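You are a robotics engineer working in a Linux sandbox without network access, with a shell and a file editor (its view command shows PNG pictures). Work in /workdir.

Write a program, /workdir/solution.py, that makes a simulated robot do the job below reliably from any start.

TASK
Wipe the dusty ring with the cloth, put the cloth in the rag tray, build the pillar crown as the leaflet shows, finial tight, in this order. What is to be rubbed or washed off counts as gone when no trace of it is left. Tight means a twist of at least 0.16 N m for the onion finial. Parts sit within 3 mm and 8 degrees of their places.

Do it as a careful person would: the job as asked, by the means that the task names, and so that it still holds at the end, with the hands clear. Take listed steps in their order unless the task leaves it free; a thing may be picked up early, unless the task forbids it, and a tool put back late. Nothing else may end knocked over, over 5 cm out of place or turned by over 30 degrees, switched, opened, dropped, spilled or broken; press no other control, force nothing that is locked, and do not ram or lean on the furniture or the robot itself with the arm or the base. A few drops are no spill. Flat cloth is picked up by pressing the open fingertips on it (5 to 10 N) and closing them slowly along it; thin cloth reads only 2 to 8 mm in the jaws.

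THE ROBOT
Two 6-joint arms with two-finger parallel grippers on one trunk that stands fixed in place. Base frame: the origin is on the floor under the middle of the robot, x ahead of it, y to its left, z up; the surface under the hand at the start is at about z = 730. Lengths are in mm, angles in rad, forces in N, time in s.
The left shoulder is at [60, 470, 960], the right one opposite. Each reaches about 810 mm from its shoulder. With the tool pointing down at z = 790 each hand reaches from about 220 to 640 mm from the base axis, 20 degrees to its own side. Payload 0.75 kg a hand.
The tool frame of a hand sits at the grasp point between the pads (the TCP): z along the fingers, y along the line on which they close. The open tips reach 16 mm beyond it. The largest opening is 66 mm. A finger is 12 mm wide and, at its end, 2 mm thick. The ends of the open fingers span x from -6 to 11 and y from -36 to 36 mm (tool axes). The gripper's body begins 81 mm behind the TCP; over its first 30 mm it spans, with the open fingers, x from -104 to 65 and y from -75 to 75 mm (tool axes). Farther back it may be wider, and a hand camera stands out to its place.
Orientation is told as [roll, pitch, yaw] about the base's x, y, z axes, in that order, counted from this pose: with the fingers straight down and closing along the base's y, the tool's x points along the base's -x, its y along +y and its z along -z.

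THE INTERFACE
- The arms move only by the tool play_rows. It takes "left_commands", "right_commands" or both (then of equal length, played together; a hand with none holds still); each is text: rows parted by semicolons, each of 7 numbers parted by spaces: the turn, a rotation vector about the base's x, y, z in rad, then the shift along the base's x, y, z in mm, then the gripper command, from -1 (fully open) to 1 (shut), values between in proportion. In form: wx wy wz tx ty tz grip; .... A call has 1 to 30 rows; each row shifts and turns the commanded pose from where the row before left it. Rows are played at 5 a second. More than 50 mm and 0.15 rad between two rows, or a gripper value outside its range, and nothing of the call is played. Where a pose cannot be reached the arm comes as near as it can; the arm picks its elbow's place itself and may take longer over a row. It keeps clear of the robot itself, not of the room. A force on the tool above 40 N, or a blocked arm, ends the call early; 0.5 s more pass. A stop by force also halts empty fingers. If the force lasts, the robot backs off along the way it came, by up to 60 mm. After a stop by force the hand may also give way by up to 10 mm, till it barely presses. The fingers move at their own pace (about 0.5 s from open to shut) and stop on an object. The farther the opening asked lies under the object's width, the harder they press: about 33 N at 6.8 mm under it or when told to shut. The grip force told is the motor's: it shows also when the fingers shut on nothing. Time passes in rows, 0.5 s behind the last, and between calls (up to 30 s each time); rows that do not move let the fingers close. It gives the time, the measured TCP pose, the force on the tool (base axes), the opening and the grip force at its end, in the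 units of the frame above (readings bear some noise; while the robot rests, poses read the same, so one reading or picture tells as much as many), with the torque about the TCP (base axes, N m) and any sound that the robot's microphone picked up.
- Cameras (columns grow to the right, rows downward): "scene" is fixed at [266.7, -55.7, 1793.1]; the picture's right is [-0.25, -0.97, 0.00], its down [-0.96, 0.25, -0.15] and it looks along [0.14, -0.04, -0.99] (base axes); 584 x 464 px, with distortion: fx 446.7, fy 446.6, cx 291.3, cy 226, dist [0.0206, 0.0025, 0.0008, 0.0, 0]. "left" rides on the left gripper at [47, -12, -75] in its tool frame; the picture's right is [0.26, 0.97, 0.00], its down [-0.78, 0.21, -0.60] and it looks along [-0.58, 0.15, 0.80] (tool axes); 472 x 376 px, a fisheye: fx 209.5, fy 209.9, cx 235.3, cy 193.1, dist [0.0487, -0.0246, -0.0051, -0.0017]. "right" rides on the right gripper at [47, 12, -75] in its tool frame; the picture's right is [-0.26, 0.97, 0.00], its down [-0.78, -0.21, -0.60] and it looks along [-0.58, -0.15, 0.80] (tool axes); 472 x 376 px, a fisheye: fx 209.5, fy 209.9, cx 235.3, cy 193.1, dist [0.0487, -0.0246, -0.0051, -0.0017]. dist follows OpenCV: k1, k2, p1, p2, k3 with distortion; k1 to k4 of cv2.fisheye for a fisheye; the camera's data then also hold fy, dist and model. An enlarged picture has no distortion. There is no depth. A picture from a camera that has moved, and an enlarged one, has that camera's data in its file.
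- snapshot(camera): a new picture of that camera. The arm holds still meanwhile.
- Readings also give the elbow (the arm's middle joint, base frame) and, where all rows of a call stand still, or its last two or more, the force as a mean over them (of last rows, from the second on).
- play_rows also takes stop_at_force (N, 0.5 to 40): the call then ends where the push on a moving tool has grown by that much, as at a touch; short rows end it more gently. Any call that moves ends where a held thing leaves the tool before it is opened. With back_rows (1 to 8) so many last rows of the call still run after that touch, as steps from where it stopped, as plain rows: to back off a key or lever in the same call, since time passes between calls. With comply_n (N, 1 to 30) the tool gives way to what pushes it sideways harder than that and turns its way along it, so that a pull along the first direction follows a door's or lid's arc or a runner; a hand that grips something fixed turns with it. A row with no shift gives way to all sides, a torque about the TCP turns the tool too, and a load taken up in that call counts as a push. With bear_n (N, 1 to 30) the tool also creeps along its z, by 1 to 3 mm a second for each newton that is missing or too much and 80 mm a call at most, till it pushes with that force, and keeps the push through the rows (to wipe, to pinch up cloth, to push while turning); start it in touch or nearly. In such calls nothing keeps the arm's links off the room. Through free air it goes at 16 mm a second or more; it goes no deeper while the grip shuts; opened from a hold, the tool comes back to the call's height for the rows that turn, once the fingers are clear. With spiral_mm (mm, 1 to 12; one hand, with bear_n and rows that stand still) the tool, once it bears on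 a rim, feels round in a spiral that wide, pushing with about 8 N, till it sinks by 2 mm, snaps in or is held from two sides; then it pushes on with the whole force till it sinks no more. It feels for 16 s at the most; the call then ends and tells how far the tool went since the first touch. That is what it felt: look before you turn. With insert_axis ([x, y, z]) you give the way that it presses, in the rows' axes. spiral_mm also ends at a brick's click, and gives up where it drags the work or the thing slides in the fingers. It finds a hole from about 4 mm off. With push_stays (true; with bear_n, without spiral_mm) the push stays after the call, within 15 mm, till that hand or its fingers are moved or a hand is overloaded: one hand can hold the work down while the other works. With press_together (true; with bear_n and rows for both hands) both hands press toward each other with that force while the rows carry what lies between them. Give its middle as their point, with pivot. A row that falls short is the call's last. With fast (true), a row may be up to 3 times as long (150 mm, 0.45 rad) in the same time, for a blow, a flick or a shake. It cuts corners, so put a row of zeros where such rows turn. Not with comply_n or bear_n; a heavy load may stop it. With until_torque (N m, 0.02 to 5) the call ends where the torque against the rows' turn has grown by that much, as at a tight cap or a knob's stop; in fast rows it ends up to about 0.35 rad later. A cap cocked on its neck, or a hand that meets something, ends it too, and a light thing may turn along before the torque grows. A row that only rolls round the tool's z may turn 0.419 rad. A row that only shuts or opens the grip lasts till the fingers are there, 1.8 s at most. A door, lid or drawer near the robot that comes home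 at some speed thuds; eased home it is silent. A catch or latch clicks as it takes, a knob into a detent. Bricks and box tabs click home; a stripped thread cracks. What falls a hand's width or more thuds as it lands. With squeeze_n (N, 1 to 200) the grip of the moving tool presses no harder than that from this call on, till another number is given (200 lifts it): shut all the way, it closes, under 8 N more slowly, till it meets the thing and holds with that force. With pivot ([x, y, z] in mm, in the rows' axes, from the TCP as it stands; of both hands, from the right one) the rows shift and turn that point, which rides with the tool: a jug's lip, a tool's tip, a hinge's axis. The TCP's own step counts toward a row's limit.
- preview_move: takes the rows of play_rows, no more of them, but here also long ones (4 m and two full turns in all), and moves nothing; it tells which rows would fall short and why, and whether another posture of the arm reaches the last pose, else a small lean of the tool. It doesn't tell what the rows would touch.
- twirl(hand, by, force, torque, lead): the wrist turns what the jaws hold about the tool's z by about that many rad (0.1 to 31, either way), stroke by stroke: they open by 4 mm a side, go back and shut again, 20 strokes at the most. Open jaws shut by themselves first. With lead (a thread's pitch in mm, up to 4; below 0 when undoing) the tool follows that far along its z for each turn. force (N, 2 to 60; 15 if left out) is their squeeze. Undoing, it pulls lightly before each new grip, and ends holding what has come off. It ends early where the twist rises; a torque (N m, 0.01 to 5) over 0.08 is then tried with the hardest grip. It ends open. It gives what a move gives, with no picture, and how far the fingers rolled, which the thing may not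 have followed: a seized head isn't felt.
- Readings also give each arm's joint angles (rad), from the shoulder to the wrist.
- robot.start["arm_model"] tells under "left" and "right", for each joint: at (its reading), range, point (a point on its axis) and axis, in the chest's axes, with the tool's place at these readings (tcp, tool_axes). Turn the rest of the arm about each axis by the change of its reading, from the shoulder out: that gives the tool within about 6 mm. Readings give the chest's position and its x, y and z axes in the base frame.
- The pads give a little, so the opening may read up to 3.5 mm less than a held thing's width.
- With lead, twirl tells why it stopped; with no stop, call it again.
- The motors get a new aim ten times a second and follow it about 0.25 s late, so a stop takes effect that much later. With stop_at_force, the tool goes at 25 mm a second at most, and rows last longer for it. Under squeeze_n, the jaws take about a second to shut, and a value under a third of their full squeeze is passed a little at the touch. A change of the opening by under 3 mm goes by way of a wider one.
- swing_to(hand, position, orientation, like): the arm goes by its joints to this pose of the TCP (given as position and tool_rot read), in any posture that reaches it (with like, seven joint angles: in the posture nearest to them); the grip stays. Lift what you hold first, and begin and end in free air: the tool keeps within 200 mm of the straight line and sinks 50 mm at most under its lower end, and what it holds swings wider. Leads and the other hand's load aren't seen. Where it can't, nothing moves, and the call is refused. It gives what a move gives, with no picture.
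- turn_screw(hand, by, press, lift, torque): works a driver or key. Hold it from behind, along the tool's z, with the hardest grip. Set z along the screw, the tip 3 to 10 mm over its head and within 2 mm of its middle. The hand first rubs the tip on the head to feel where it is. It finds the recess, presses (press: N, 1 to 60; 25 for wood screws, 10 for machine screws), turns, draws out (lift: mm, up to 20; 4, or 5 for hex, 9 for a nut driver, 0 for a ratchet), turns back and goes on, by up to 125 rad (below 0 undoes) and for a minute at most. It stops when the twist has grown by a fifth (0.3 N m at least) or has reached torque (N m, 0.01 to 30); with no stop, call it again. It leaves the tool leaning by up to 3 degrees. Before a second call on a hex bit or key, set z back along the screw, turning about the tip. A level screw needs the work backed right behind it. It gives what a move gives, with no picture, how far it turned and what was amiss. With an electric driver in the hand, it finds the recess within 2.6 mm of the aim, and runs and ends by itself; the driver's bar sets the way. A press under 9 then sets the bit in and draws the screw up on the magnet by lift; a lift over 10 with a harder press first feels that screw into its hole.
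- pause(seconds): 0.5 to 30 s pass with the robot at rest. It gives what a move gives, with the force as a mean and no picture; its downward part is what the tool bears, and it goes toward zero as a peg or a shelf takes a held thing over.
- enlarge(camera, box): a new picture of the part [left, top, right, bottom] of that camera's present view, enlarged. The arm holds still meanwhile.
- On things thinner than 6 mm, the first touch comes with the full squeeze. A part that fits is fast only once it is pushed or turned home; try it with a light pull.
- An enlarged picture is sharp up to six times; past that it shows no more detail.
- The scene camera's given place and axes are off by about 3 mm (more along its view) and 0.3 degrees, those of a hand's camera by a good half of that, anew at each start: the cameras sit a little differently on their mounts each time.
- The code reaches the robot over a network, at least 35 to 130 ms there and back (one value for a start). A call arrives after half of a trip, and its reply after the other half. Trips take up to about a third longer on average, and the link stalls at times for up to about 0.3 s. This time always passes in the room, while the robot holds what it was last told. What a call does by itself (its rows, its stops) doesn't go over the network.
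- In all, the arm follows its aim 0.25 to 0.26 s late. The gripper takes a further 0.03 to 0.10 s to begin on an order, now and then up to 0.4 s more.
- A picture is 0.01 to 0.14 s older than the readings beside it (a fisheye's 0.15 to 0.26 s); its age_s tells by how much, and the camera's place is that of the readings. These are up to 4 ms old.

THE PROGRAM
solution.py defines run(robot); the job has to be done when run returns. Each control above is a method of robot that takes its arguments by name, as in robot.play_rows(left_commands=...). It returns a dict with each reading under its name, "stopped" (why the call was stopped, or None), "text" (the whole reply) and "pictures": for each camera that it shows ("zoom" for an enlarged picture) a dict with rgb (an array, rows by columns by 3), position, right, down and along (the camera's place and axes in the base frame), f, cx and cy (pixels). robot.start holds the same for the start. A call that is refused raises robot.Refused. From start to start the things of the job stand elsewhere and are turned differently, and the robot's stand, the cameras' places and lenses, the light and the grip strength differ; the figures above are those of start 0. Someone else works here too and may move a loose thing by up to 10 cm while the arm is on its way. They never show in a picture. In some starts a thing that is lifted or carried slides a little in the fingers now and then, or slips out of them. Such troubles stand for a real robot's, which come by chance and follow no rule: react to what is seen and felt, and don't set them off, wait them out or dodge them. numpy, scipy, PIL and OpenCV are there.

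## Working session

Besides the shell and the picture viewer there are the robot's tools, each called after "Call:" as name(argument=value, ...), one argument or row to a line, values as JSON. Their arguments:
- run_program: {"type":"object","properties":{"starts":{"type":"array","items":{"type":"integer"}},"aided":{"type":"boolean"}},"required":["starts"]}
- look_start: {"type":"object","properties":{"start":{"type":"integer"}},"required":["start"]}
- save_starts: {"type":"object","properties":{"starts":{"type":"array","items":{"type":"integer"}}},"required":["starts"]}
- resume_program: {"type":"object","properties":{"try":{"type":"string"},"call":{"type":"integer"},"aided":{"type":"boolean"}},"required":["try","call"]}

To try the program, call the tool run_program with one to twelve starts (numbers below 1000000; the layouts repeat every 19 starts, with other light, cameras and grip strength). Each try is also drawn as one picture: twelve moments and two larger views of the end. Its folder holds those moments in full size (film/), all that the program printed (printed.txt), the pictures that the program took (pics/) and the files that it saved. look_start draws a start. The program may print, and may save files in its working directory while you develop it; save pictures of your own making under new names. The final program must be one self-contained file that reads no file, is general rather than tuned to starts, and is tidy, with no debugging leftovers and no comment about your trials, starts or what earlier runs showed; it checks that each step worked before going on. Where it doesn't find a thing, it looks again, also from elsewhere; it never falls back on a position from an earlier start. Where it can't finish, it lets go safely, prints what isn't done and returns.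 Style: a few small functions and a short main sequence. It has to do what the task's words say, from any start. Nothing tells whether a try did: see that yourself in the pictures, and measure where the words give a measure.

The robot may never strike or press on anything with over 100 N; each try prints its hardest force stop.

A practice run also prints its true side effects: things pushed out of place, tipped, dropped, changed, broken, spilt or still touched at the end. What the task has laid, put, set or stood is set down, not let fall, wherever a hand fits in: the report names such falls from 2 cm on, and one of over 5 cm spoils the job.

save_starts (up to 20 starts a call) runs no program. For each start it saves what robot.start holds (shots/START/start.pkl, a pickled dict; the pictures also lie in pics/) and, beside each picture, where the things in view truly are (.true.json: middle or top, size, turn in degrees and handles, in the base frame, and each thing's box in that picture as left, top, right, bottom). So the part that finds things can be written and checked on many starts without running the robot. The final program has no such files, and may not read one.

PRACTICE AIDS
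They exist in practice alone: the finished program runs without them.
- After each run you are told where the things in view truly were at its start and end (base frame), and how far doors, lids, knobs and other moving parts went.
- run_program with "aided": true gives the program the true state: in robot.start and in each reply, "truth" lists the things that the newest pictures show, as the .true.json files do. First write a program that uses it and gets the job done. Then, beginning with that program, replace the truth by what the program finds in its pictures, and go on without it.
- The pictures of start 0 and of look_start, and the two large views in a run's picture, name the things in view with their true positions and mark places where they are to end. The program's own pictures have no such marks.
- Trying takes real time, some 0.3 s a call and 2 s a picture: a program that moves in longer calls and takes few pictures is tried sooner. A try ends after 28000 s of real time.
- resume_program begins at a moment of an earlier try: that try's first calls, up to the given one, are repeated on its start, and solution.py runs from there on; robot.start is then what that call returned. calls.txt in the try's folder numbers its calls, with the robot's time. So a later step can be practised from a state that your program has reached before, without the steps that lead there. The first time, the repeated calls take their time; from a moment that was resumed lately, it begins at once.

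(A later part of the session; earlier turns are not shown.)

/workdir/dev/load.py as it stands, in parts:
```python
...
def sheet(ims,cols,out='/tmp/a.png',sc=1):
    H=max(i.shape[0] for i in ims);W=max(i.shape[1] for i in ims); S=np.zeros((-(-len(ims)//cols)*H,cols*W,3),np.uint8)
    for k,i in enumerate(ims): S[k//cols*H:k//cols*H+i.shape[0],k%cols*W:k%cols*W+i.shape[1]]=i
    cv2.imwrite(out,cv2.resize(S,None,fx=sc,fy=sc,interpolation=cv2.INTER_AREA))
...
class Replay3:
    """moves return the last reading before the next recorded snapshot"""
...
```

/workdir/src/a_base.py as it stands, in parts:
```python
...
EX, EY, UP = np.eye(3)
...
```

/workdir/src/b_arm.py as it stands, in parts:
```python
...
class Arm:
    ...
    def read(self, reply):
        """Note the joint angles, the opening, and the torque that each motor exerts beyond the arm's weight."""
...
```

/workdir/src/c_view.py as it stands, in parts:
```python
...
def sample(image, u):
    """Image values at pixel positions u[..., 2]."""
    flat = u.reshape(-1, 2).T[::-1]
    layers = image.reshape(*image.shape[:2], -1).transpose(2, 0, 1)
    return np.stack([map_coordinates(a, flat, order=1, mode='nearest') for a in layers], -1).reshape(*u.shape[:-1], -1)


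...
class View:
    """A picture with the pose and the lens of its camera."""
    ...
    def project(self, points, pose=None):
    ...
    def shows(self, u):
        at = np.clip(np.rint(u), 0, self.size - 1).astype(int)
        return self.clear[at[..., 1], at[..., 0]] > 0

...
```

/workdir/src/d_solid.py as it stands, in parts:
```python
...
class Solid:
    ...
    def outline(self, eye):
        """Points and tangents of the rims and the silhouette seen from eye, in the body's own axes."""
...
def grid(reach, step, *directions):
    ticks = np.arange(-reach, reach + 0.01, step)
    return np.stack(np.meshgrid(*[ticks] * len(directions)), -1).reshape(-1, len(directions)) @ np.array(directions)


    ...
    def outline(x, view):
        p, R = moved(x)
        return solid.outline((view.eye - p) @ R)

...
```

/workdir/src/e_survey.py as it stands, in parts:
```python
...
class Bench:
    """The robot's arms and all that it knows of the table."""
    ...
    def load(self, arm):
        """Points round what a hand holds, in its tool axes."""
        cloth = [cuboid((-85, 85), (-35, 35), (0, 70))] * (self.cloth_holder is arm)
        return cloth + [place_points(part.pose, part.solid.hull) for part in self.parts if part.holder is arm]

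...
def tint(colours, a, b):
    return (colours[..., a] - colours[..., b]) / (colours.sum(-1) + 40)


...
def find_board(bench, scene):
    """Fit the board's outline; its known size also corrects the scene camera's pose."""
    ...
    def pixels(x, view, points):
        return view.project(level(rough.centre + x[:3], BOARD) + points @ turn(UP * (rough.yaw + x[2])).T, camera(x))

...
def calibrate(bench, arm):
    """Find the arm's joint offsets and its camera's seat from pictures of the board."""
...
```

```bash
cd /workdir; cat src/h_build.py src/i_cloth.py src/j_main.py
```

```text
# ---------------------------------------------------------------- building

BUILD_REACH, SCREW_REACH = 665, 525  # from the left shoulder to the pillar
WRIST_END = 2.85
TIGHT, ROLL_FRICTION = 0.16, 0.06  # N m


def sweep(bench, shift):
    """The ground that the plate passes over in a slide, or None if it would leave the board or meet the tray."""
    swept = [bench.plate._replace(centre=bench.plate.centre + shift * t, radius=8) for t in np.linspace(0.1, 1, 10)]
    rims = np.array([polygon(box_corners(block, BOARD)[:4], 6)[0] for block in swept])
    return swept if gap_to(bench.board, rims[-1]).max() < 5 and gap_to(bench.tray, rims).min() > 5 else None


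def in_the_way(bench, swept):
    return [part for part in bench.loose() if min(gap_to(block, part.block().centre) for block in swept) < part.block().radius]


def hemming(bench, place, parts):
    """How much the plate, in that place, would hinder the hands from getting at these parts."""
    trial = copy(bench)
    trial.parts = [part for part in bench.parts if part.fitted]
    trial.move_plate(place)
    return sum(np.clip(easiest_grasp(trial, part) - 4, 0, 20) for part in parts if norm(level(part.pose[0] - place)) < 250)


def plan_slide(bench, reach):
    """The best stance at the pillar, the shift that brings it within reach, and the ground that the plate sweeps."""
    place, slides, best = bench.plate.centre, [], (np.inf, None, None, None)
    removal = {part: 3 + easiest_grasp(bench, part) for part in bench.loose()}
    for shift in grid(312, 12, EX, EY):
        distance = norm(level(place + shift - bench.left.shoulder))
        swept = SCREW_REACH - 25 < distance < reach - 5 and sweep(bench, shift)
        if swept:
            blockers = in_the_way(bench, swept)
            effort = norm(shift) / 60 + 3 * (distance > SCREW_REACH) + max(distance - 620, 0) / 12
            slides.append((effort + sum(map(removal.get, blockers)), shift, swept, blockers))
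    for effort, shift, swept, blockers in sorted(slides, key=cost_of)[:150]:
        if effort + 1 < best[0]:
            effort += hemming(bench, place + shift, [part for part in bench.loose() if part not in blockers])
            blocks = obstacles(bench, blockers, pillar=False)
            for arm in bench.arms:
                stance = best_stance(bench, arm, upright(place), [ideal_hold(74, 58), ideal_hold(74, 68)], WIDE_OPEN, blocks, shift, back=60)
                best = min(best, (effort + stance.cost, stance, shift, swept), key=cost_of)
    if best[1] is None:
        raise Trouble('no way to slide the plate within reach')
    return best[1:]


def slide_plate(bench, reach):
    """If the pillar is too far from the left shoulder, take hold of it and slide its plate nearer."""
    while norm(level(bench.plate.centre - bench.left.shoulder)) > reach + 8:
        stance, shift, swept = plan_slide(bench, reach)
        blockers = in_the_way(bench, swept)
        if blockers:
            relay(bench, blockers[0], swept)
            continue
        arm, back = stance.arm, -55 * unit(level(stance.rotation[:, 2]))
        take_turn(bench, arm)
        arm.opening = WIDE_OPEN
        travel(bench, arm, arm.reach(aim(stance, upright(bench.plate.centre))[0] + back + UP * 30, stance.rotation))
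        p = aim(stance, upright(sight_stack(bench, arm, 16)[0]))[0]
        arm.move(p + back * 0.7, step=10)
        arm.move(p, step=8)
        arm.grip(0)
        if not arm.grips():
            raise Trouble('the fingers did not close on the pillar')
        start = arm.pose()[0]
        arm.shift(shift, 8)
        bench.move_plate(bench.plate.centre + arm.pose()[0] - start)
        arm.grip(WIDE_OPEN)
        arm.shift(back + UP * 20)
        sight_stack(bench, arm, 16)


def sight_stack(bench, arm, reach, view=None):
    """Note where the pillar stands; returns the pose of its foot."""
    foot = sight(view or past_hand(bench, arm), 'pillar', bench.stack(), upright(bench.plate.centre), reach, 0.003)
    bench.move_plate(foot[0])
    return foot


def line_up(bench, part, seat, aside):
    """Hold a part over the pillar, or aside from it, and look at both; returns the stance and the pillar's foot."""
    arm, hover = part.holder, STUD_TOP + 16
    stance = best_stance(bench, arm, upright(bench.plate.centre, BOARD + seat), [part.pose], opening_for(part),
                         obstacles(bench, pillar=False), UP * (hover - seat))
    if stance.hold is None:
        raise Trouble('the pillar is out of reach')
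    take_turn(bench, arm)
    p, R = aim(stance, upright(bench.plate.centre, BOARD + hover))
    travel(bench, arm, arm.reach(p - R[:, 0] * aside, R))
    view = arm.look()
    if not (check_hold(part, view) and part.held_well()):
        raise Trouble('the %s has shifted in the fingers' % part.name)
    view.hide(place_points(compose(arm.pose(), part.pose), part.solid.hull))
    foot = sharpen(bench.robot, view, bench.stack(part is not bench.finial), [sight_stack(bench, arm, 14, view)],
                   [2, 2, 2, 0.006, 0.006, 0.006], focus=cuboid((-25, 25), (-25, 25), (PILLAR_TOP - 25, STUD_TOP)))
    return stance._replace(hold=part.pose), foot


def along(pose, height):
    return compose(pose, (UP * height, np.eye(3)))


def height_over(part, foot):
    return compose(part.holder.pose(), part.pose)[0][2] - foot[0][2]


def feel_down(part, stance, foot, entry, depth):
    """Lower a held part to where its hole begins, feeling round for the way if it meets a rim; tells whether it sank by depth."""
    arm, height = part.holder, 20
    while height > 2:
        p, R = aim(stance, along(foot, entry + height))
        arm.move(p, R, step=4)
        if height < 10 and norm(level(arm.pose()[0] - p)) < 1:
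            break
        height = min(height, height_over(part, foot) - entry) - 4
    arm.press(5)
    if height_over(part, foot) > entry - depth:
        arm.press(6, spiral_mm=4)
        arm.press(11)
    return height_over(part, foot) < entry - depth


def thread(bench, ring):
    """Lower the held ring over the pillar to its seat."""
    arm, seat = ring.holder, bench.stack_height()
    stance, foot = line_up(bench, ring, seat, 0)
    if not feel_down(ring, stance, foot, PILLAR_TOP - ring.solid.bore, 9):
        raise Trouble('the %s does not go on' % ring.name)
    if height_over(ring, foot) > seat + 12:
        arm.shift(UP * (seat + 8 - height_over(ring, foot)), 8)
    arm.press(7)
    say('seat', height_over(ring, foot) - seat)
    if abs(height_over(ring, foot) - seat) > 8:
        raise Trouble('the %s does not find its seat' % ring.name)
    ring.fitted = True
    let_go(ring, None, ring.solid.height + 20)


def fit(bench, ring):
    """Put the next ring on the pillar."""
    slide_plate(bench, BUILD_REACH)
    flip(bench, ring)
    fetch(bench, ring)
    thread(bench, ring)


def roll_to(arm, goal, **options):
    """Turn the wrist's last joint alone; tells whether it met with resistance."""
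    arm.relax()
    rows = arm.rows(np.linspace(arm.q, np.r_[arm.q[:5], goal], int(abs(goal - arm.q[5]) / 0.145) + 2)[1:])
    return any(arm.play(rows[first:first + 30], **options) or -arm.effort[5] > 0.2 for first in range(0, len(rows), 30))


def start_finial(bench, finial):
    """Set the finial on the stud, turn it, and try with a light pull whether the thread has caught."""
    arm = bench.left
    fetch(bench, finial)
    stance, foot = line_up(bench, finial, PILLAR_TOP, 48)
    feel_down(finial, stance, foot, STUD_TOP, 2.5)
    say('height', height_over(finial, foot))
    roll_to(arm, -WRIST_END, bear_n=3, until_torque=0.1)
    arm.shift(UP * 10, 4)
    say('height', height_over(finial, foot), arm.effort)
    if arm.effort[2] > -4.5:
        raise Trouble('the thread has not caught')
    arm.relax()
    finial.holder = finial.pose = None


def sight_finial(bench):
    """Where the finial's base is on the stud."""
    bench.finial.fitted = False
    base = sight(past_hand(bench, bench.left), 'finial', FINIAL, upright(bench.plate.centre, BOARD + PILLAR_TOP + 4), 8, 0.003)[0]
    bench.finial.fitted = True
    bench.move_plate(base)
    return base


def regrip(bench, squeeze, height):
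    """Let go of the finial, wind the wrist back, and take hold again squarely on its axis."""
    arm = bench.left
    arm.grip(WIDE_OPEN)
    arm.swing(np.r_[arm.q[:5], WRIST_END])
    R = arm.pose()[1]
    arm.move(sight_finial(bench) + UP * height, align(R[:, 2], -UP) @ R, step=3)
    arm.grip(0, squeeze_n=squeeze)
    if not arm.grips():
        raise Trouble('the fingers did not close on the finial')


def cinch(bench):
    """Bear on the finial's flange, so that the plate stays put, and turn in small steps; returns the twist reached."""
    arm, twists = bench.left, [0, 0]
    regrip(bench, 4, 28)
    arm.press(10, 15)
    arm.grip(0, squeeze_n=200)
    while len(twists) < 26 and twists[-1] < 2.3 * TIGHT and np.mean(twists[-2:]) < 1.6 * TIGHT:
        arm.play(np.outer([1, 0, 0], [0, 0, -0.04, 0, 0, 0]), bear_n=10)
        twists.append(-arm.effort[5] - ROLL_FRICTION)
        say('cinch', '%.3f %.3f' % (arm.q[5], -arm.effort[5]), arm.pose()[0], arm.width)
    return np.mean(twists[-2:])


def tighten(bench):
    """Screw the finial home, stroke by stroke."""
    arm = bench.left
    for _ in range(12):
        regrip(bench, 10, 33)
        met = roll_to(arm, -WRIST_END, until_torque=0.08)
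        say('rolled', met, '%.3f %.3f' % (arm.q[5], -arm.effort[5]), arm.pose()[0], arm.width)
        if met and cinch(bench) > 1.2 * TIGHT:
            arm.grip(WIDE_OPEN)
            return arm.shift(UP * 60)
    raise Trouble('the finial does not get tight')


def crown(bench, finial):
    """Put the finial on, unless it is no longer on the table, and tighten it."""
    slide_plate(bench, SCREW_REACH)
    if finial.pose:
        start_finial(bench, finial)
    else:
        base = level(bench.plate.centre, BOARD + PILLAR_TOP)
        stance = best_stance(bench, bench.left, (base, np.eye(3)), [ideal_hold(56, 0)], WIDE_OPEN, obstacles(bench, pillar=False))
        if stance.hold is None:
            raise Trouble('the pillar is out of reach')
        bench.left.opening = WIDE_OPEN
        travel(bench, bench.left, bench.left.reach(base + UP * 60, stance.rotation))
    tighten(bench)


# ---------------------------------------------------------------- the cloth

CLOTH_MIDDLE = np.array([-10, -10, 16])  # where the bulk of the pinched cloth hangs, in tool axes


def check_cloth(arm):
    if not 0.8 < arm.width < 15:
        raise Trouble('the cloth is not in the fingers')


def over(arm, place, z):
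    """The pose of a hand that points down at a place from that height."""
    return level(place, z), tool(np.degrees(np.arctan2(*(place - arm.shoulder)[1::-1])), 0)


def hues(view, points):
    u = view.project(points)
    return np.where(view.shows(u), tint(sample(view.smooth, u), 0, 1), np.nan)


def go_to_cloth(bench):
    """Find the cloth from above and go down over its middle; tells whether it still lies as it did."""
    arm = bench.right
    travel(bench, arm, arm.reach(*over(arm, bench.cloth.centre, 1000)))
    view = past_hand(bench, arm)
    bench.cloth = find_cloth(bench, [view]) or bench.cloth
    place = level(bench.cloth.centre, bench.surface(bench.cloth.centre))
    travel(bench, arm, arm.reach(*over(arm, place, place[2] + 90)))
    arm.move(place + UP * 34, step=12)
    ground = place + UP * 10 + grid(72, 8, EX, EY)
    return np.mean(np.abs(hues(past_hand(bench, arm), ground) - hues(view, ground)) > 0.03) < 0.07


def pick_cloth(bench):
    """Press the open fingertips on the cloth, close them along it and lift it."""
    arm = bench.right
    if not bench.cloth:
        raise Trouble('the cloth is not in sight')
    arm.opening = WIDE_OPEN
    if not go_to_cloth(bench):
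        go_to_cloth(bench)
    arm.rest(9, bear_n=6)
    arm.play([np.zeros(6)] * 8, np.linspace(WIDE_OPEN, 0, 8), bear_n=6)
    arm.shift(UP * 160, 25)
    check_cloth(arm)
    bench.cloth_home = bench.cloth_home or bench.cloth
    bench.cloth, bench.cloth_holder = None, arm


def lay_cloth(bench, bed):
    """Lay the held cloth along a diagonal of the tray or of its old place."""
    arm = bench.right
    pose = level(bed.centre, bench.surface(bed.centre) + 22), turn(UP * bed.yaw)
    holds = [(CLOTH_MIDDLE, tool(0, tilt).T) for tilt in (0, 12, 24)]
    blocks = [block for block in obstacles(bench) if block is not bed]
    stance = best_stance(bench, arm, pose, holds, WIDE_OPEN, blocks, UP * 80, range(45, 360, 90))
    if stance.hold is None:
        raise Trouble('no room to lay the cloth down')
    take_turn(bench, arm)
    travel(bench, arm, arm.reach(*aim(stance, above(pose, 90))))
    check_cloth(arm)
    arm.move(*aim(stance, pose), step=12)
    arm.grip(WIDE_OPEN)
    bench.cloth_holder = None
    arm.shift(UP * 110, 20)


def sheen(ring):
    """How strongly the held ring's side mirrors its surroundings; dust blurs that."""
    arm = ring.holder
    view = arm.look()
    check_hold(ring, view)
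    pose = compose(arm.pose(), ring.pose)
    view = view.enlarge(arm.robot, place_points(pose, ring.solid.hull))
    eye = place_points(invert(pose), view.eye)
    arcs = [[heading(np.degrees(np.arctan2(eye[1], eye[0])) + a) * r + UP * z for a in range(-54, 55, 3)]
            for r, z in ((30, 4), (30, 8), (25.8, 15), (21.3, 21))]
    shades = np.log(sample(view.smooth, view.project(place_points(pose, np.array(arcs)))).mean(-1) + 10)
    return np.abs(np.diff(shades, 2)).mean()


def rub(bench, pose, radius):
    """Push the cloth into the presented ring, circle it round three times, and draw it back."""
    right = bench.right
    p, R = facing(bench, pose, -4)
    right.move(p, R)
    circles = [p + radius * min(1, k / 3, (30 - k) / 2) * pose[1] @ heading(36 * k) for k in range(1, 31)]
    right.play(right.rows([right.reach(point, R) for point in circles]))
    right.move(*facing(bench, pose, 100), step=25)
    check_cloth(right)
    bench.left.rest(1)


def wipe(bench, ring):
    """Rub the ring, which the left hand holds, until it shines, and then once more."""
    left, right = bench.arms
    flip(bench, ring)
    pose = present(bench, ring)
    offset = pose[0] - compose(left.pose(), ring.pose)[0]
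    right.move(*facing(bench, pose, 100))
    pick_cloth(bench)
    travel(bench, right, right.reach(*facing(bench, pose, 100)))
    shines = [sheen(ring)]
    while len(shines) < 4 or min(shines[-2:]) < 0.08:
        if len(shines) > 10:
            raise Trouble('the dust does not come off')
        p, R = compose(left.pose(), ring.pose)
        rub(bench, (p + offset, R), 19.5 + len(shines) / 2)
        shines.append(sheen(ring))
    say('shines', np.round(np.array(shines) * 100))
    bench.wiped = True


def in_tray(bench):
    return bench.cloth and gap_to(bench.tray, bench.cloth.centre) < -45


def stow_cloth(bench):
    """Lay the cloth in the tray and see that it lies there."""
    arm = bench.right
    if not in_tray(bench):
        if not bench.cloth_holder:
            pick_cloth(bench)
        lay_cloth(bench, bench.tray)
        travel(bench, arm, overview(arm))
        views = [past_hand(bench, arm)]
        say('tray', bench.tray.centre, find_tray(bench, views), find_cloth(bench, views))
        bench.tray, bench.cloth = find_tray(bench, views) or bench.tray, find_cloth(bench, views)
    if not in_tray(bench):
        raise Trouble('the cloth does not lie in the tray')
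    bench.stowed = True


# ---------------------------------------------------------------- the job

def prepare(bench):
    """Find the board, calibrate both arms on it and find the things of the job."""
    find_board(bench, View(bench.robot.start['pictures']['scene']))
    bench.right.swing(PARK)
    if not bench.board:
        bench.left.swing(PARK)
        find_board(bench, View(bench.robot.snapshot(camera='scene')['pictures']['scene']))
    if not bench.board:
        raise Trouble('the board is not in sight')
    for arm in bench.arms:
        calibrate(bench, arm)
    survey(bench)


def get_clear(bench):
    """Note what has slipped out of the fingers, and take both hands up out of the way."""
    left, right = bench.arms
    for arm in bench.arms:
        arm.rest(2, squeeze_n=200)
    for part in bench.parts:
        if part.holder and not part.holder.grips():
            part.holder = part.pose = None
    if right.width < 0.8:
        bench.cloth_holder = None
    for arm in (right, left):
        if not bench.load(arm):
            arm.grip(WIDE_OPEN)
        if norm(left.pose()[0] - right.pose()[0]) < 120:
            arm.shift(-arm.pose()[1][:, 2] * 70)
        if arm.pose()[0][2] < 940:
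            arm.move(*arm.pose(raised(arm, arm.q, 940)), step=12)
        travel(bench, arm, overview(arm))


def suspects(bench, part):
    """Places where a fallen part may be, the likeliest first."""
    if part.pose:
        yield level(part.pose[0])
    part.pose, spots = None, []
    for arm in bench.arms:
        travel(bench, arm, overview(arm))
    for views in islice(viewpoints(bench), 2):
        mask(views, bench.tray, bench.cloth, bench.plate, *bench.column(), *(other.block() for other in bench.loose()))
        spots += odd_spots(bench, views, 2)
    yield from spots
    for block in [bench.plate] + [bench.tray] * (not bench.stowed):
        yield from corners(block.centre, (64, 64), block.yaw)


def inspect(bench, part, spot):
    """Look at a spot from close by and from the side; tells whether a fallen part is there, and notes how it lies."""
    pose, holds = upright(spot, BOARD + 85), [ideal_hold(0, tilt) for tilt in (45, 30, 15)]
    stance = min((best_stance(bench, arm, pose, holds, WIDE_OPEN, obstacles(bench))
                  for arm in bench.arms if not bench.load(arm)), key=cost_of)
    if stance.hold is None:
        return bool(part.pose)
    take_turn(bench, stance.arm)
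    stance.arm.opening = WIDE_OPEN
    travel(bench, stance.arm, stance.arm.reach(*aim(stance, pose)))
    found = fit_part(bench, past_hand(bench, stance.arm), part, spot, any_way=True)
    say('found', '%.1f %.2f' % found[:2], found.pose[0], angle(found.pose[1][:, 2], UP), _true(found.solid, found.pose))
    there = found.quality > 0.2 and found.score > 8
    if there:
        part.note(found)
    return there


def take_stock(bench):
    """Get clear, find everything anew and put down what the hands still hold."""
    get_clear(bench)
    if bench.cloth_holder and not bench.wiped:
        lay_cloth(bench, bench.cloth_home)
        travel(bench, bench.right, overview(bench.right))
    survey(bench)
    for part in bench.parts:
        if part.holder:
            put_aside(bench, part)
    for part in bench.parts:
        if part.lost and not part.fitted:
            any(inspect(bench, part, spot) for spot in suspects(bench, part))


def persist(bench, step, *things):
    """Try a step until it works, taking stock after each failure."""
    for attempt in range(6):
        try:
            if attempt:
                take_stock(bench)
            return step(bench, *things)
        except (Trouble, bench.robot.Refused) as trouble:
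            reason = trouble
    raise Trouble(reason)


def withdraw(bench):
    """Put down whatever is still held and park both arms."""
    get_clear(bench)
    for part in bench.parts:
        if part.holder:
            put_aside(bench, part)
    if bench.cloth_holder:
        lay_cloth(bench, bench.cloth_home)
    for arm in bench.arms:
        travel(bench, arm, PARK)


def run(robot):
    bench = Bench(robot)
    steps = [('bring the pillar within reach', slide_plate, BUILD_REACH),
             ('wipe the dusty ring', wipe, bench.rings[0]),
             ('put the cloth in the tray', stow_cloth),
             *[('fit the ' + ring.name, fit, ring) for ring in bench.rings],
             ('screw on the finial', crown, bench.finial)]
    try:
        prepare(bench)
        while steps:
            persist(bench, *steps[0][1:])
            steps.pop(0)
    except (Trouble, robot.Refused) as trouble:
        print('Gave up, as %s. Not done: %s.' % (trouble, ', '.join(step[0] for step in steps)))
    try:
        if bench.plate:
            withdraw(bench)
    except (Trouble, robot.Refused) as trouble:
        print('The hands are not put away, as %s.' % trouble)
```

```bash
cd /workdir; cat dev/harness.py dev/z8.py dev/load.py dev/mk.sh dev/brief.sh; ls runs/045_start10 runs/045_start10/pics; cat runs/045_start10/calls.txt | cut -c1-150 | head -40
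```

```text
# ---- dev harness
import pickle,time,os,traceback
np.set_printoptions(precision=1,suppress=True,linewidth=200)
class Rec:
    def __init__(s,r): s.r=r; s.Refused=r.Refused; s.start=r.start; s.log=[]; s.t=0; s.truth=[]
    def __getattr__(s,n):
        def f(**k):
            o=getattr(s.r,n)(**k)
            s.log.append((n,k,o)); s.t=o.get('t',s.t)
            if o.get('truth') and n=='snapshot': s.truth=o['truth']
            if o.get('stopped'): say('STOP',o['stopped'])
            for l in o.get('text','').split('\n'):
                if l and n=='play_rows' and not l.startswith(('left','right','chest','t:','stopped')): say('TEXT',l)
            if n in('twirl',): say(k,[l for l in o['text'].split('\n') if not l.startswith(('right_','chest'))])
            return o
        return f
RB=[None]; DEPTH=[0]; T0=time.time()
def say(*a):
    open('log.txt','a').write('%4d %5.0f '%(len(RB[0].log),RB[0].t)+'  '*DEPTH[0]+' '.join(str(x) for x in a)+'\n')
def _overlay(view,solid,pose,tag):
    im=cv2.resize(view.rgb[...,::-1].astype(np.uint8),None,fx=2,fy=2,interpolation=cv2.INTER_CUBIC)
    for u in view.project(posed_outline(solid,pose,view.eye)[0]):
        if view.shows(u): cv2.circle(im,(int(round(u[0]*2+.5)),int(round(u[1]*2+.5))),1,(255,0,255),-1)
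    cv2.imwrite('ov_%03d_%s.jpg'%(len(RB[0].log),tag),im)
_locate=locate
def locate(view,solid,guesses,*a,**k):
    r=_locate(view,solid,guesses,*a,**k)
    if 'tries' not in k:
        tag='r%dh%d'%(solid.radius,solid.height)
        ax=r.pose[1][:,2]
        say('fit',tag,'q%.2f'%r.quality,r.pose[0],'moved',r.pose[0]-guesses[0][0],'lean',np.degrees(ax[:2]),_true(solid,r.pose)); _overlay(view,solid,r.pose,tag)
    return r
def _wrap(name):
    g=globals()[name]
    def f(*a,**k):
        say(name,*[getattr(x,'name',None) or getattr(x,'side',None) or ('cost %.1f %s tilt %.0f az %.0f'%(x.cost,x.arm.side,angle(x.rotation[:,2],-UP),np.degrees(np.arctan2(-x.rotation[1,0],-x.rotation[0,0]))) if isinstance(x,Stance) else x if isinstance(x,(np.ndarray,int,float)) else '') for x in a[1:]]); DEPTH[0]+=1
        try: return g(*a,**k)
        except Trouble as e: say('TROUBLE',e); raise
        finally: DEPTH[0]-=1
    globals()[name]=f
for _n in 'inspect survey calibrate pick set_down relay thread slide_plate wipe pick_cloth stow_cloth flip start_finial tighten take_stock present fit crown lay_cloth withdraw'.split():
    if _n in globals(): _wrap(_n)
def _wm(name):
    g=getattr(Arm,name)
    def f(self,p,*a,**k):
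        n=len(RB[0].log); g(self,p,*a,**k); say(name,self.side[0],p,'err',self.pose()[0]-p,'calls',len(RB[0].log)-n,'E',self.effort,'w',self.width)
    setattr(Arm,name,f)
_wm('move')
def _true(solid,pose):
    c=pose[0]+pose[1][:,2]*(74.5 if solid.height==149 else solid.height/2)
    T=[t for t in RB[0].truth if 'centre' in t and 'size' in t and (solid.height==149)==('plate' in t['name']) and abs(t['size'][2]-solid.height)<3]
    if not T: return ''
    t=min(T,key=lambda t:norm(c-t['centre'])); return 'vs true %s tilt %s'%(c-t['centre'],t.get('tilt'))
def sharpen(robot,view,solid,guesses,spread,frame=np.eye(3),focus=None):
    pose=guesses[0]; view=view.enlarge(robot,place_points(pose,solid.hull if focus is None else focus))
    r=max((refine(view,solid,g,spread,frame,(10,7,5,3,3)) for g in guesses),key=lambda f:f.score); tag='Zr%dh%d'%(solid.radius,solid.height)
    say(' zoom q%.2f'%r.quality,r.pose[0],'moved',r.pose[0]-pose[0],'lean',np.degrees(r.pose[1][:2,2]),_true(solid,r.pose)); _overlay(view,solid,r.pose,tag)
    return r.pose
_press=Arm.press
def _pr(self,*a,**k):
    p=self.pose()[0]; r=_press(self,*a,**k); say('press',a[0],k,'went',self.pose()[0]-p,'E',self.effort,'w',self.width,[l for l in RB[0].log[-1][2]['text'].split('\n') if not l.startswith(('left','right','chest','t:','stopped'))]); return r
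Arm.press=_pr
def dev(robot,main):
    RB[0]=robot=Rec(robot)
    try: main(robot)
    except Trouble as e: print('TROUBLE',e)
    except Exception as e: say(traceback.format_exc()); print('CRASH',repr(e))
    finally: pickle.dump((robot.start,robot.log),open('rec.pkl','wb')); say('end; real %.0f s'%(time.time()-T0))
_run=run
def begin(robot):
    b=Bench(robot); prepare(b); return b
def run(robot): dev(robot,_run)
import glob,pickle,json,sys,os
os.chdir('/workdir')
for f in sorted(glob.glob('src/[a-y]_*.py')): exec(compile(open(f).read(),f,'exec'))
np.set_printoptions(precision=2, suppress=True, linewidth=170)
class Fake:
    def __init__(s,n): s.start=pickle.load(open(f'shots/{n}/start.pkl','rb'))
def truth_at(s):
    t={}
    for c in ['scene','left','right']:
        for th in json.load(open(f'shots/{s%19}/pics/000_{c}.true.json'))['things']:
            if 'centre' in th: t[(th['name'],tuple(th['centre']))]=th
    return list(t.values())
def draw(v,P,s=2,col=(255,0,255),im=None,pose=None):
    if im is None: im=cv2.resize(v.rgb[...,::-1].astype(np.uint8),None,fx=s,fy=s,interpolation=cv2.INTER_CUBIC)
    for u in v.project(np.reshape(P,(-1,3)),pose):
        if np.abs(u).max()<3000: cv2.circle(im,(int(round((u[0]+.5)*s-.5)),int(round((u[1]+.5)*s-.5))),1 if s>1.5 else 0,col,-1)
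    return im
def sheet(ims,cols,out='/tmp/a.png',sc=1):
    H=max(i.shape[0] for i in ims);W=max(i.shape[1] for i in ims); S=np.zeros((-(-len(ims)//cols)*H,cols*W,3),np.uint8)
    for k,i in enumerate(ims): S[k//cols*H:k//cols*H+i.shape[0],k%cols*W:k%cols*W+i.shape[1]]=i
    cv2.imwrite(out,cv2.resize(S,None,fx=sc,fy=sc,interpolation=cv2.INTER_AREA))
class Replay:
    def __init__(s,d):
        s.start,s.log=pickle.load(open(d+'/rec.pkl','rb'))
    def snapshot(s,camera): return s.log[0][2]
    def enlarge(s,camera,box): return min((l for l in s.log if l[0]=='enlarge'),key=lambda l:np.abs(np.subtract(l[1]['box'],box)).sum())[2]
class Replay2:
    """replays a full call log; enlarge returns the nearest recorded box of that camera"""
    def __init__(s,d):
        s.start,s.log=pickle.load(open(d+'/rec.pkl','rb')); s.seq=[l for l in s.log if l[0]!='enlarge']
    def enlarge(s,camera,box): return min((l for l in s.log if l[0]=='enlarge' and l[1]['camera']==camera),key=lambda l:np.abs(np.subtract(l[1]['box'],box)).sum())[2]
    def __getattr__(s,n):
        def f(**k):
            if not s.seq: raise Trouble('log ended')
            l=s.seq.pop(0); assert l[0]==n,(l[0],n); return l[2]
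        return f
class Replay3:
    """moves return the last reading before the next recorded snapshot"""
    def __init__(s,d):
        s.start,s.log=pickle.load(open(d+'/rec.pkl','rb')); s.snaps=[i for i,l in enumerate(s.log) if l[0]=='snapshot']; s.k=0
    def play_rows(s,**k):
        i=s.snaps[min(s.k,len(s.snaps)-1)]
        return dict(next(l[2] for l in s.log[i::-1] if l[0]=='play_rows'),stopped=None)
    def snapshot(s,camera):
        l=s.log[s.snaps[s.k]]; s.k+=1; assert l[1]['camera']==camera,(l[1],camera); return l[2]
    def enlarge(s,camera,box):
        i=s.snaps[s.k-1]; j=next((j for j in range(i,len(s.log)) if s.log[j][0]=='play_rows'),len(s.log))
        return min((l for l in s.log[i:j] if l[0]=='enlarge' and l[1]['camera']==camera),key=lambda l:np.abs(np.subtract(l[1]['box'],box)).sum())[2]
    def goto(s,n,b):
        """make call number n (1-based, a snapshot) the next one"""
        s.k=s.snaps.index(n-1); r=s.play_rows()
        for a in b.arms: a.read(r)
def replayed(d):
    R=Replay3(d); b=Bench(R); find_board(b,View(R.start['pictures']['scene']))
    for a in b.arms: calibrate(b,a)
    return b
#!/bin/bash
cat /workdir/src/[a-y]_*.py "$@" > /workdir/solution.py
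#!/bin/bash
# key lines of a run's log
grep -v " move \| zoom\| fit r\|  slide_plate\|  flip \|TEXT" runs/$1/log.txt | sed 's/; the commanded pose is now the measured one//; s/ E \[[^]]*\]//; s/ {} / /; s/ \[\]$//' | awk '{k=$0; sub(/^ *[0-9]+ +[0-9]+ +/,"",k); if (k!=p) print; p=k}' | cut -c1-${2:-150}
runs/045_start10:
calls.txt
film
film.png
log.txt
pics
printed.txt
rec.pkl
solution.py

runs/045_start10/pics:
000_left.json
000_left.png
000_right.json
000_right.png
000_scene.json
000_scene.png
004_left.json
004_left.png
007_left.json
007_left.png
009_left.json
009_left.png
012_left.json
012_left.png
014_left.json
014_left.png
017_left.json
017_left.png
021_right.json
021_right.png
024_right.json
024_right.png
026_right.json
026_right.png
029_right.json
029_right.png
031_right.json
031_right.png
034_right.json
034_right.png
1 5.0 s play_rows
2 9.9 s play_rows
3 10.0 s snapshot
4 15.2 s play_rows
5 15.2 s snapshot
6 18.2 s play_rows
7 18.3 s snapshot
8 23.9 s play_rows
9 23.9 s snapshot
10 27.2 s play_rows
11 27.2 s snapshot
12 33.2 s play_rows
13 33.3 s snapshot
14 37.7 s play_rows
15 42.4 s play_rows
16 42.4 s snapshot
17 47.6 s play_rows
18 47.6 s snapshot
19 50.6 s play_rows
20 50.6 s snapshot
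21 56.2 s play_rows
22 56.3 s snapshot
23 59.5 s play_rows
24 59.5 s snapshot
25 65.5 s play_rows
26 65.5 s snapshot
27 69.9 s play_rows
```

```bash
cd /workdir; cat > /tmp/c10.py <<'E'
exec(open('/workdir/dev/load.py').read())
d=sys.argv[1]
R=Replay3(d); b=Bench(R); find_board(b,View(R.start['pictures']['scene'])); print(b.board)
_m=match; ims=[]
def match(views,outline,pixels,spread,reaches,edges=View.any_edges):
    x,s=_m(views,outline,pixels,spread,reaches,edges)
    print('share',s,np.degrees(x[:6]),x[6:])
    for v in views:
        im=v.rgb[...,::-1].astype(np.uint8).copy()
        for xx,c in((x*0,(255,0,0)),(x,(255,0,255))):
            for u in pixels(xx,v,outline(xx,v)[0]):
                if np.abs(u).max()<2000: cv2.circle(im,(int(u[0]),int(u[1])),1,c,-1)
        ims.append(im)
    return x,s
for a in b.arms:
    try: calibrate(b,a)
    except Trouble as e: print(e)
sheet(ims,4,sc=0.9)
E
python /tmp/c10.py runs/045_start10
```

```text
Block(centre=array([403.77,   8.19,   0.  ]), size=(560, 400), yaw=np.float64(1.5712614065258168), radius=0, top=742.0)
share 0.57755834 [ 0.37 -0.26 -0.29 -1.28 -0.4  -0.12] [-14.42  -3.38  -1.74   1.66   1.62  -0.76  -0.01  -0.    -0.    -6.83]
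share 0.19820438 [ 1.    0.12 -0.12 -2.76  1.29  0.62] [-5.45 -3.43  5.83 -0.76  0.45  0.03 -0.   -0.   -0.    0.24]
the right camera does not make out the board
```

View /tmp/a.png

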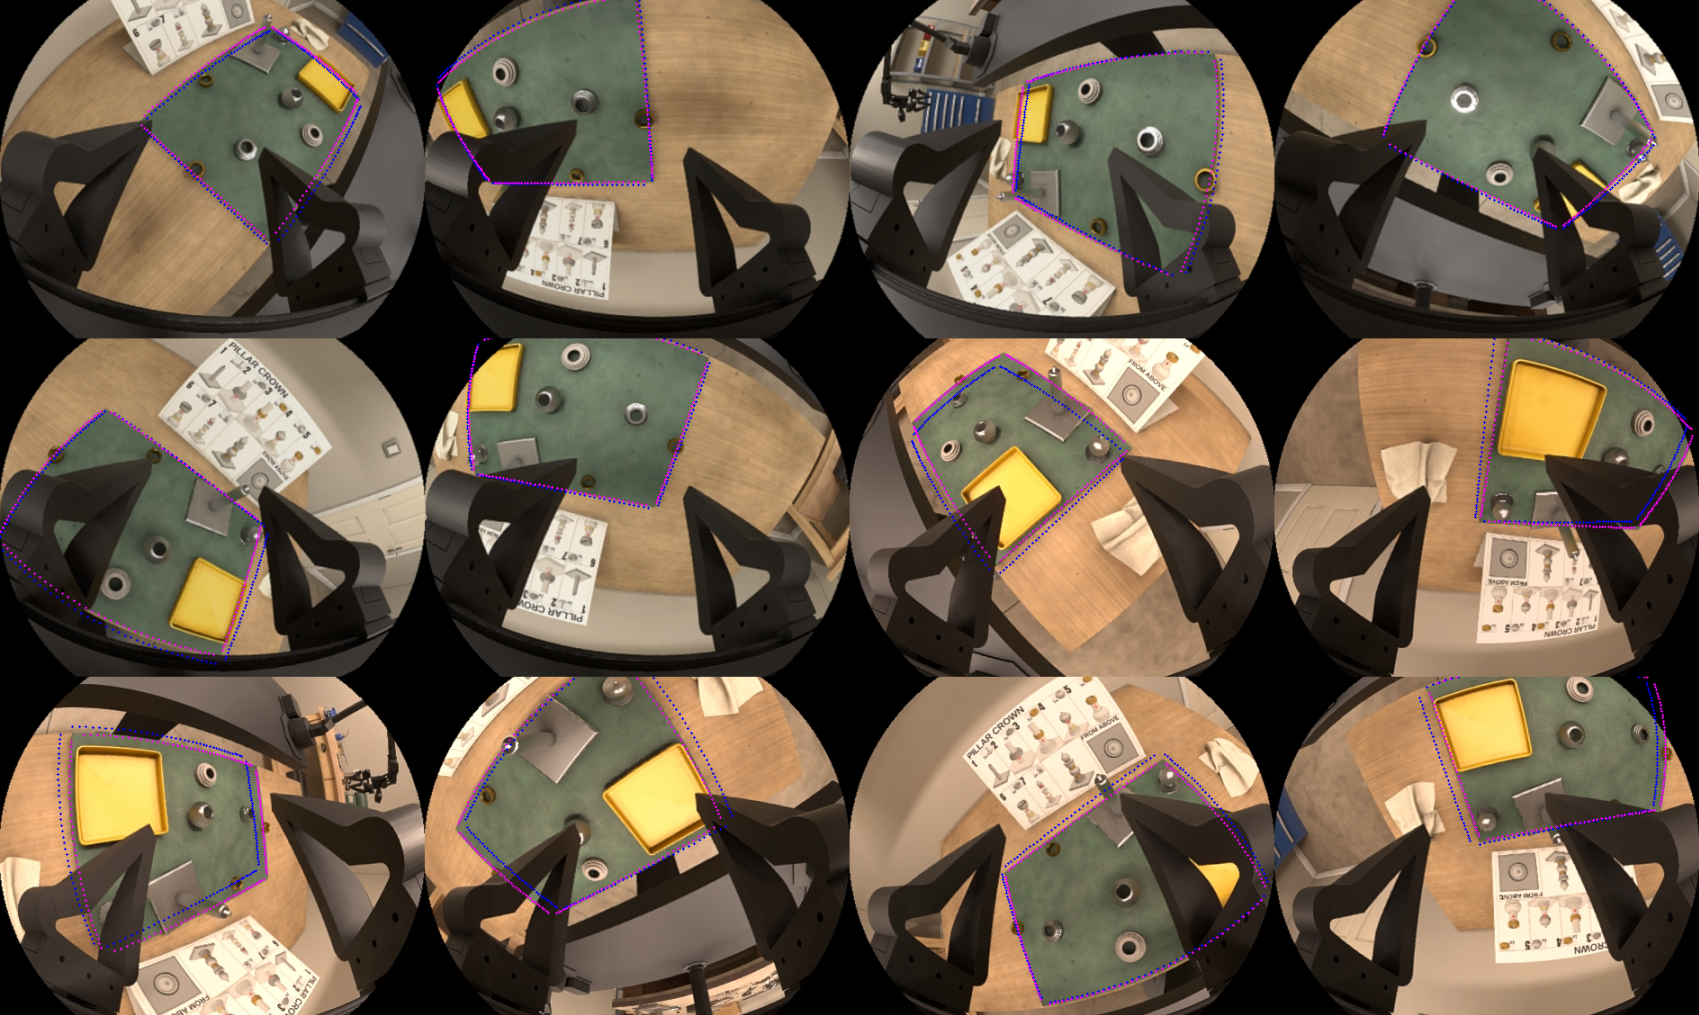

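```bash
cd /workdir; ls shots | tr '\n' ' '; cat > /tmp/col.py <<'E'
exec(open('/workdir/dev/load.py').read())
rows=[]
for d in sorted(glob.glob('shots/*'),key=lambda s:int(s.split('/')[1])):
    n=int(d.split('/')[1]); st=pickle.load(open(d+'/start.pkl','rb'))
    o=[n]
    for c in ('scene','left','right'):
        v=View(st['pictures'][c],camera=c)
        P=np.array([410,0,742.])+grid(160,8,EX,EY*1.4)
        u=v.project(P); col=sample(v.smooth,u[v.shows(u)])
        g=tint(col,1,0); s=col.sum(1)
        k=g>np.percentile(g,50)
        m=np.median(col[k],0)
        o+=[m[0]/m[1],m[2]/m[1],m[1],np.median(g[k])]
    rows.append(o)
rows=np.array(rows); np.set_printoptions(precision=3,suppress=True,linewidth=170)
for p in (0,5,25,50,75,95,100): print(p,np.percentile(rows[:,1:],p,axis=0))
print(rows[rows[:,0]==10])
for c in (4,8,12): print(rows[np.argsort(rows[:,c])[:6]][:,[0,c]].T)
E
python /tmp/col.py; grep -n "tint(\|\.green\|exposure" src/*.py
```

```text
0 1 10 11 12 13 14 15 16 17 18 2 3 300 301 302 303 304 305 306 307 308 309 310 311 312 313 314 315 316 317 318 319 320 321 322 323 324 325 326 327 328 329 330 331 332 333 334 335 336 337 338 339 340 341 342 343 344 345 346 347 348 349 350 351 352 353 354 355 356 357 358 359 4 5 6 7 8 9 src/c_view.py:35:        self.green = (self.smooth[..., 1] - self.smooth[..., 0]) / (self.smooth.sum(2) + 40)
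src/c_view.py:76:    def exposure(self):
src/c_view.py:78:        green = self.smooth[self.green > 0.015]
src/c_view.py:83:        colour, green = sample(self.smooth, lines), sample(self.green, lines)[..., 0]
src/e_survey.py:115:        colours[better], nearest[better] = sample(view.smooth, u[better]) * 300 / view.exposure(), distance[better]
src/e_survey.py:119:def tint(colours, a, b):
src/e_survey.py:141:    rough = best_cover(1.0 * (tint(colours, 1, 0) > 0.015) - (tint(colours, 0, 1) > 0.04), BOARD_SIZE, range(70, 111, 2), BOARD)[1]
src/e_survey.py:160:    wood = np.median(colours[near & (outside > 0) & (outside < 200) & (tint(colours, 0, 2) > 0.08)], 0)
src/e_survey.py:167:    yellow, green = tint(colours, 1, 2) > 0.14, tint(colours, 1, 0) > 0.015
src/e_survey.py:183:    grey = (tint(colours, 1, 0) < 0.015) & (tint(colours, 0, 2) < 0.11) & (colours.sum(-1) > 0) & (gap_to(bench.board, MAP) < 0)
src/e_survey.py:200:    outside, warmth = gap_to(bench.board, MAP), tint(colours, 0, 2)
src/e_survey.py:203:    odd, spots = near & (tint(colours, 1, 0) < 0.015) & ~(wooden & (outside > -12)), []
src/e_survey.py:248:    if np.median(tint(colours, 0, 2)) > 0.17:
src/e_survey.py:250:    return 'dust' if np.median(colours.sum(1)) > 1.35 * view.exposure() else 'steel'
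src/i_cloth.py:18:    return np.where(view.shows(u), tint(sample(view.smooth, u), 0, 1), np.nan)Traceback (most recent call last):
  File "/tmp/col.py", line 9, in <module>
    u=v.project(P); col=sample(v.smooth,u[v.shows(u)])
                        ~~~~~~^^^^^^^^^^^^^^^^^^^^^^^^
  File "src/c_view.py", line 11, in sample
    return np.stack([map_coordinates(a, flat, order=1, mode='nearest') for a in layers], -1).reshape(*u.shape[:-1], -1)
           ~~~~~~~~~~~~~~~~~~~~~~~~~~~~~~~~~~~~~~~~~~~~~~~~~~~~~~~~~~~~~~~~~~~~~~~~~~~~~~~~~~~~~~~~~^^^^^^^^^^^^^^^^^^^
ValueError: cannot reshape array of size 0 into shape (0,newaxis)
```

```bash
cd /workdir; sed -i 's/u=v.project(P); col=/u=v.project(P)\n        if v.shows(u).sum()<200: print(n,c,v.shows(u).sum(),v.eye); o+=[np.nan]*4; continue\n        col=/; s/np.percentile(rows/np.nanpercentile(rows/' /tmp/col.py; python /tmp/col.py
```

```text
3 left 52 [ 324.8  645.5 1035.2]
7 left 79 [ 305.8  675.8 1066. ]
303 right 124 [ 340.3 -618.7 1068.2]
307 left 52 [ 323.2  646.4 1033.7]
311 left 39 [ 303.9  674.7 1036.3]
313 right 0 [ 375.8 -754.6 1025.7]
332 right 185 [ 296.7 -690.1 1127.7]
339 right 174 [ 294.7 -691.6 1119.8]
351 right 163 [ 296.6 -689.6 1115.3]
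0 [ 0.796  0.743 84.965  0.022  0.763  0.768 94.432  0.026  0.791  0.763 87.84   0.009]
5 [ 0.81   0.796 87.689  0.028  0.808  0.789 96.48   0.033  0.809  0.785 97.11   0.031]
25 [  0.837   0.819  96.418   0.037   0.836   0.812 106.324   0.042   0.832   0.808 109.866   0.042]
50 [  0.857   0.845 101.933   0.047   0.855   0.831 114.533   0.048   0.856   0.826 116.24    0.049]
75 [  0.892   0.866 109.646   0.054   0.879   0.857 124.008   0.054   0.877   0.855 131.482   0.056]
95 [  0.921   0.894 117.748   0.062   0.905   0.891 134.12    0.064   0.915   0.876 142.604   0.065]
100 [  0.96    0.944 136.206   0.072   0.946   0.929 139.953   0.08    0.971   0.896 155.731   0.068]
[[ 10.      0.882   0.827 114.946   0.041   0.88    0.801 100.561   0.039   0.971   0.763 108.858   0.009]]
[[338.    318.    341.     15.    339.    305.   ]
 [  0.022   0.023   0.024   0.026   0.029   0.03 ]]
[[300.     15.    317.    309.    338.    323.   ]
 [  0.026   0.03    0.032   0.033   0.034   0.036]]
[[ 10.    301.      3.    330.    357.    338.   ]
 [  0.009   0.026   0.027   0.03    0.031   0.033]]
```

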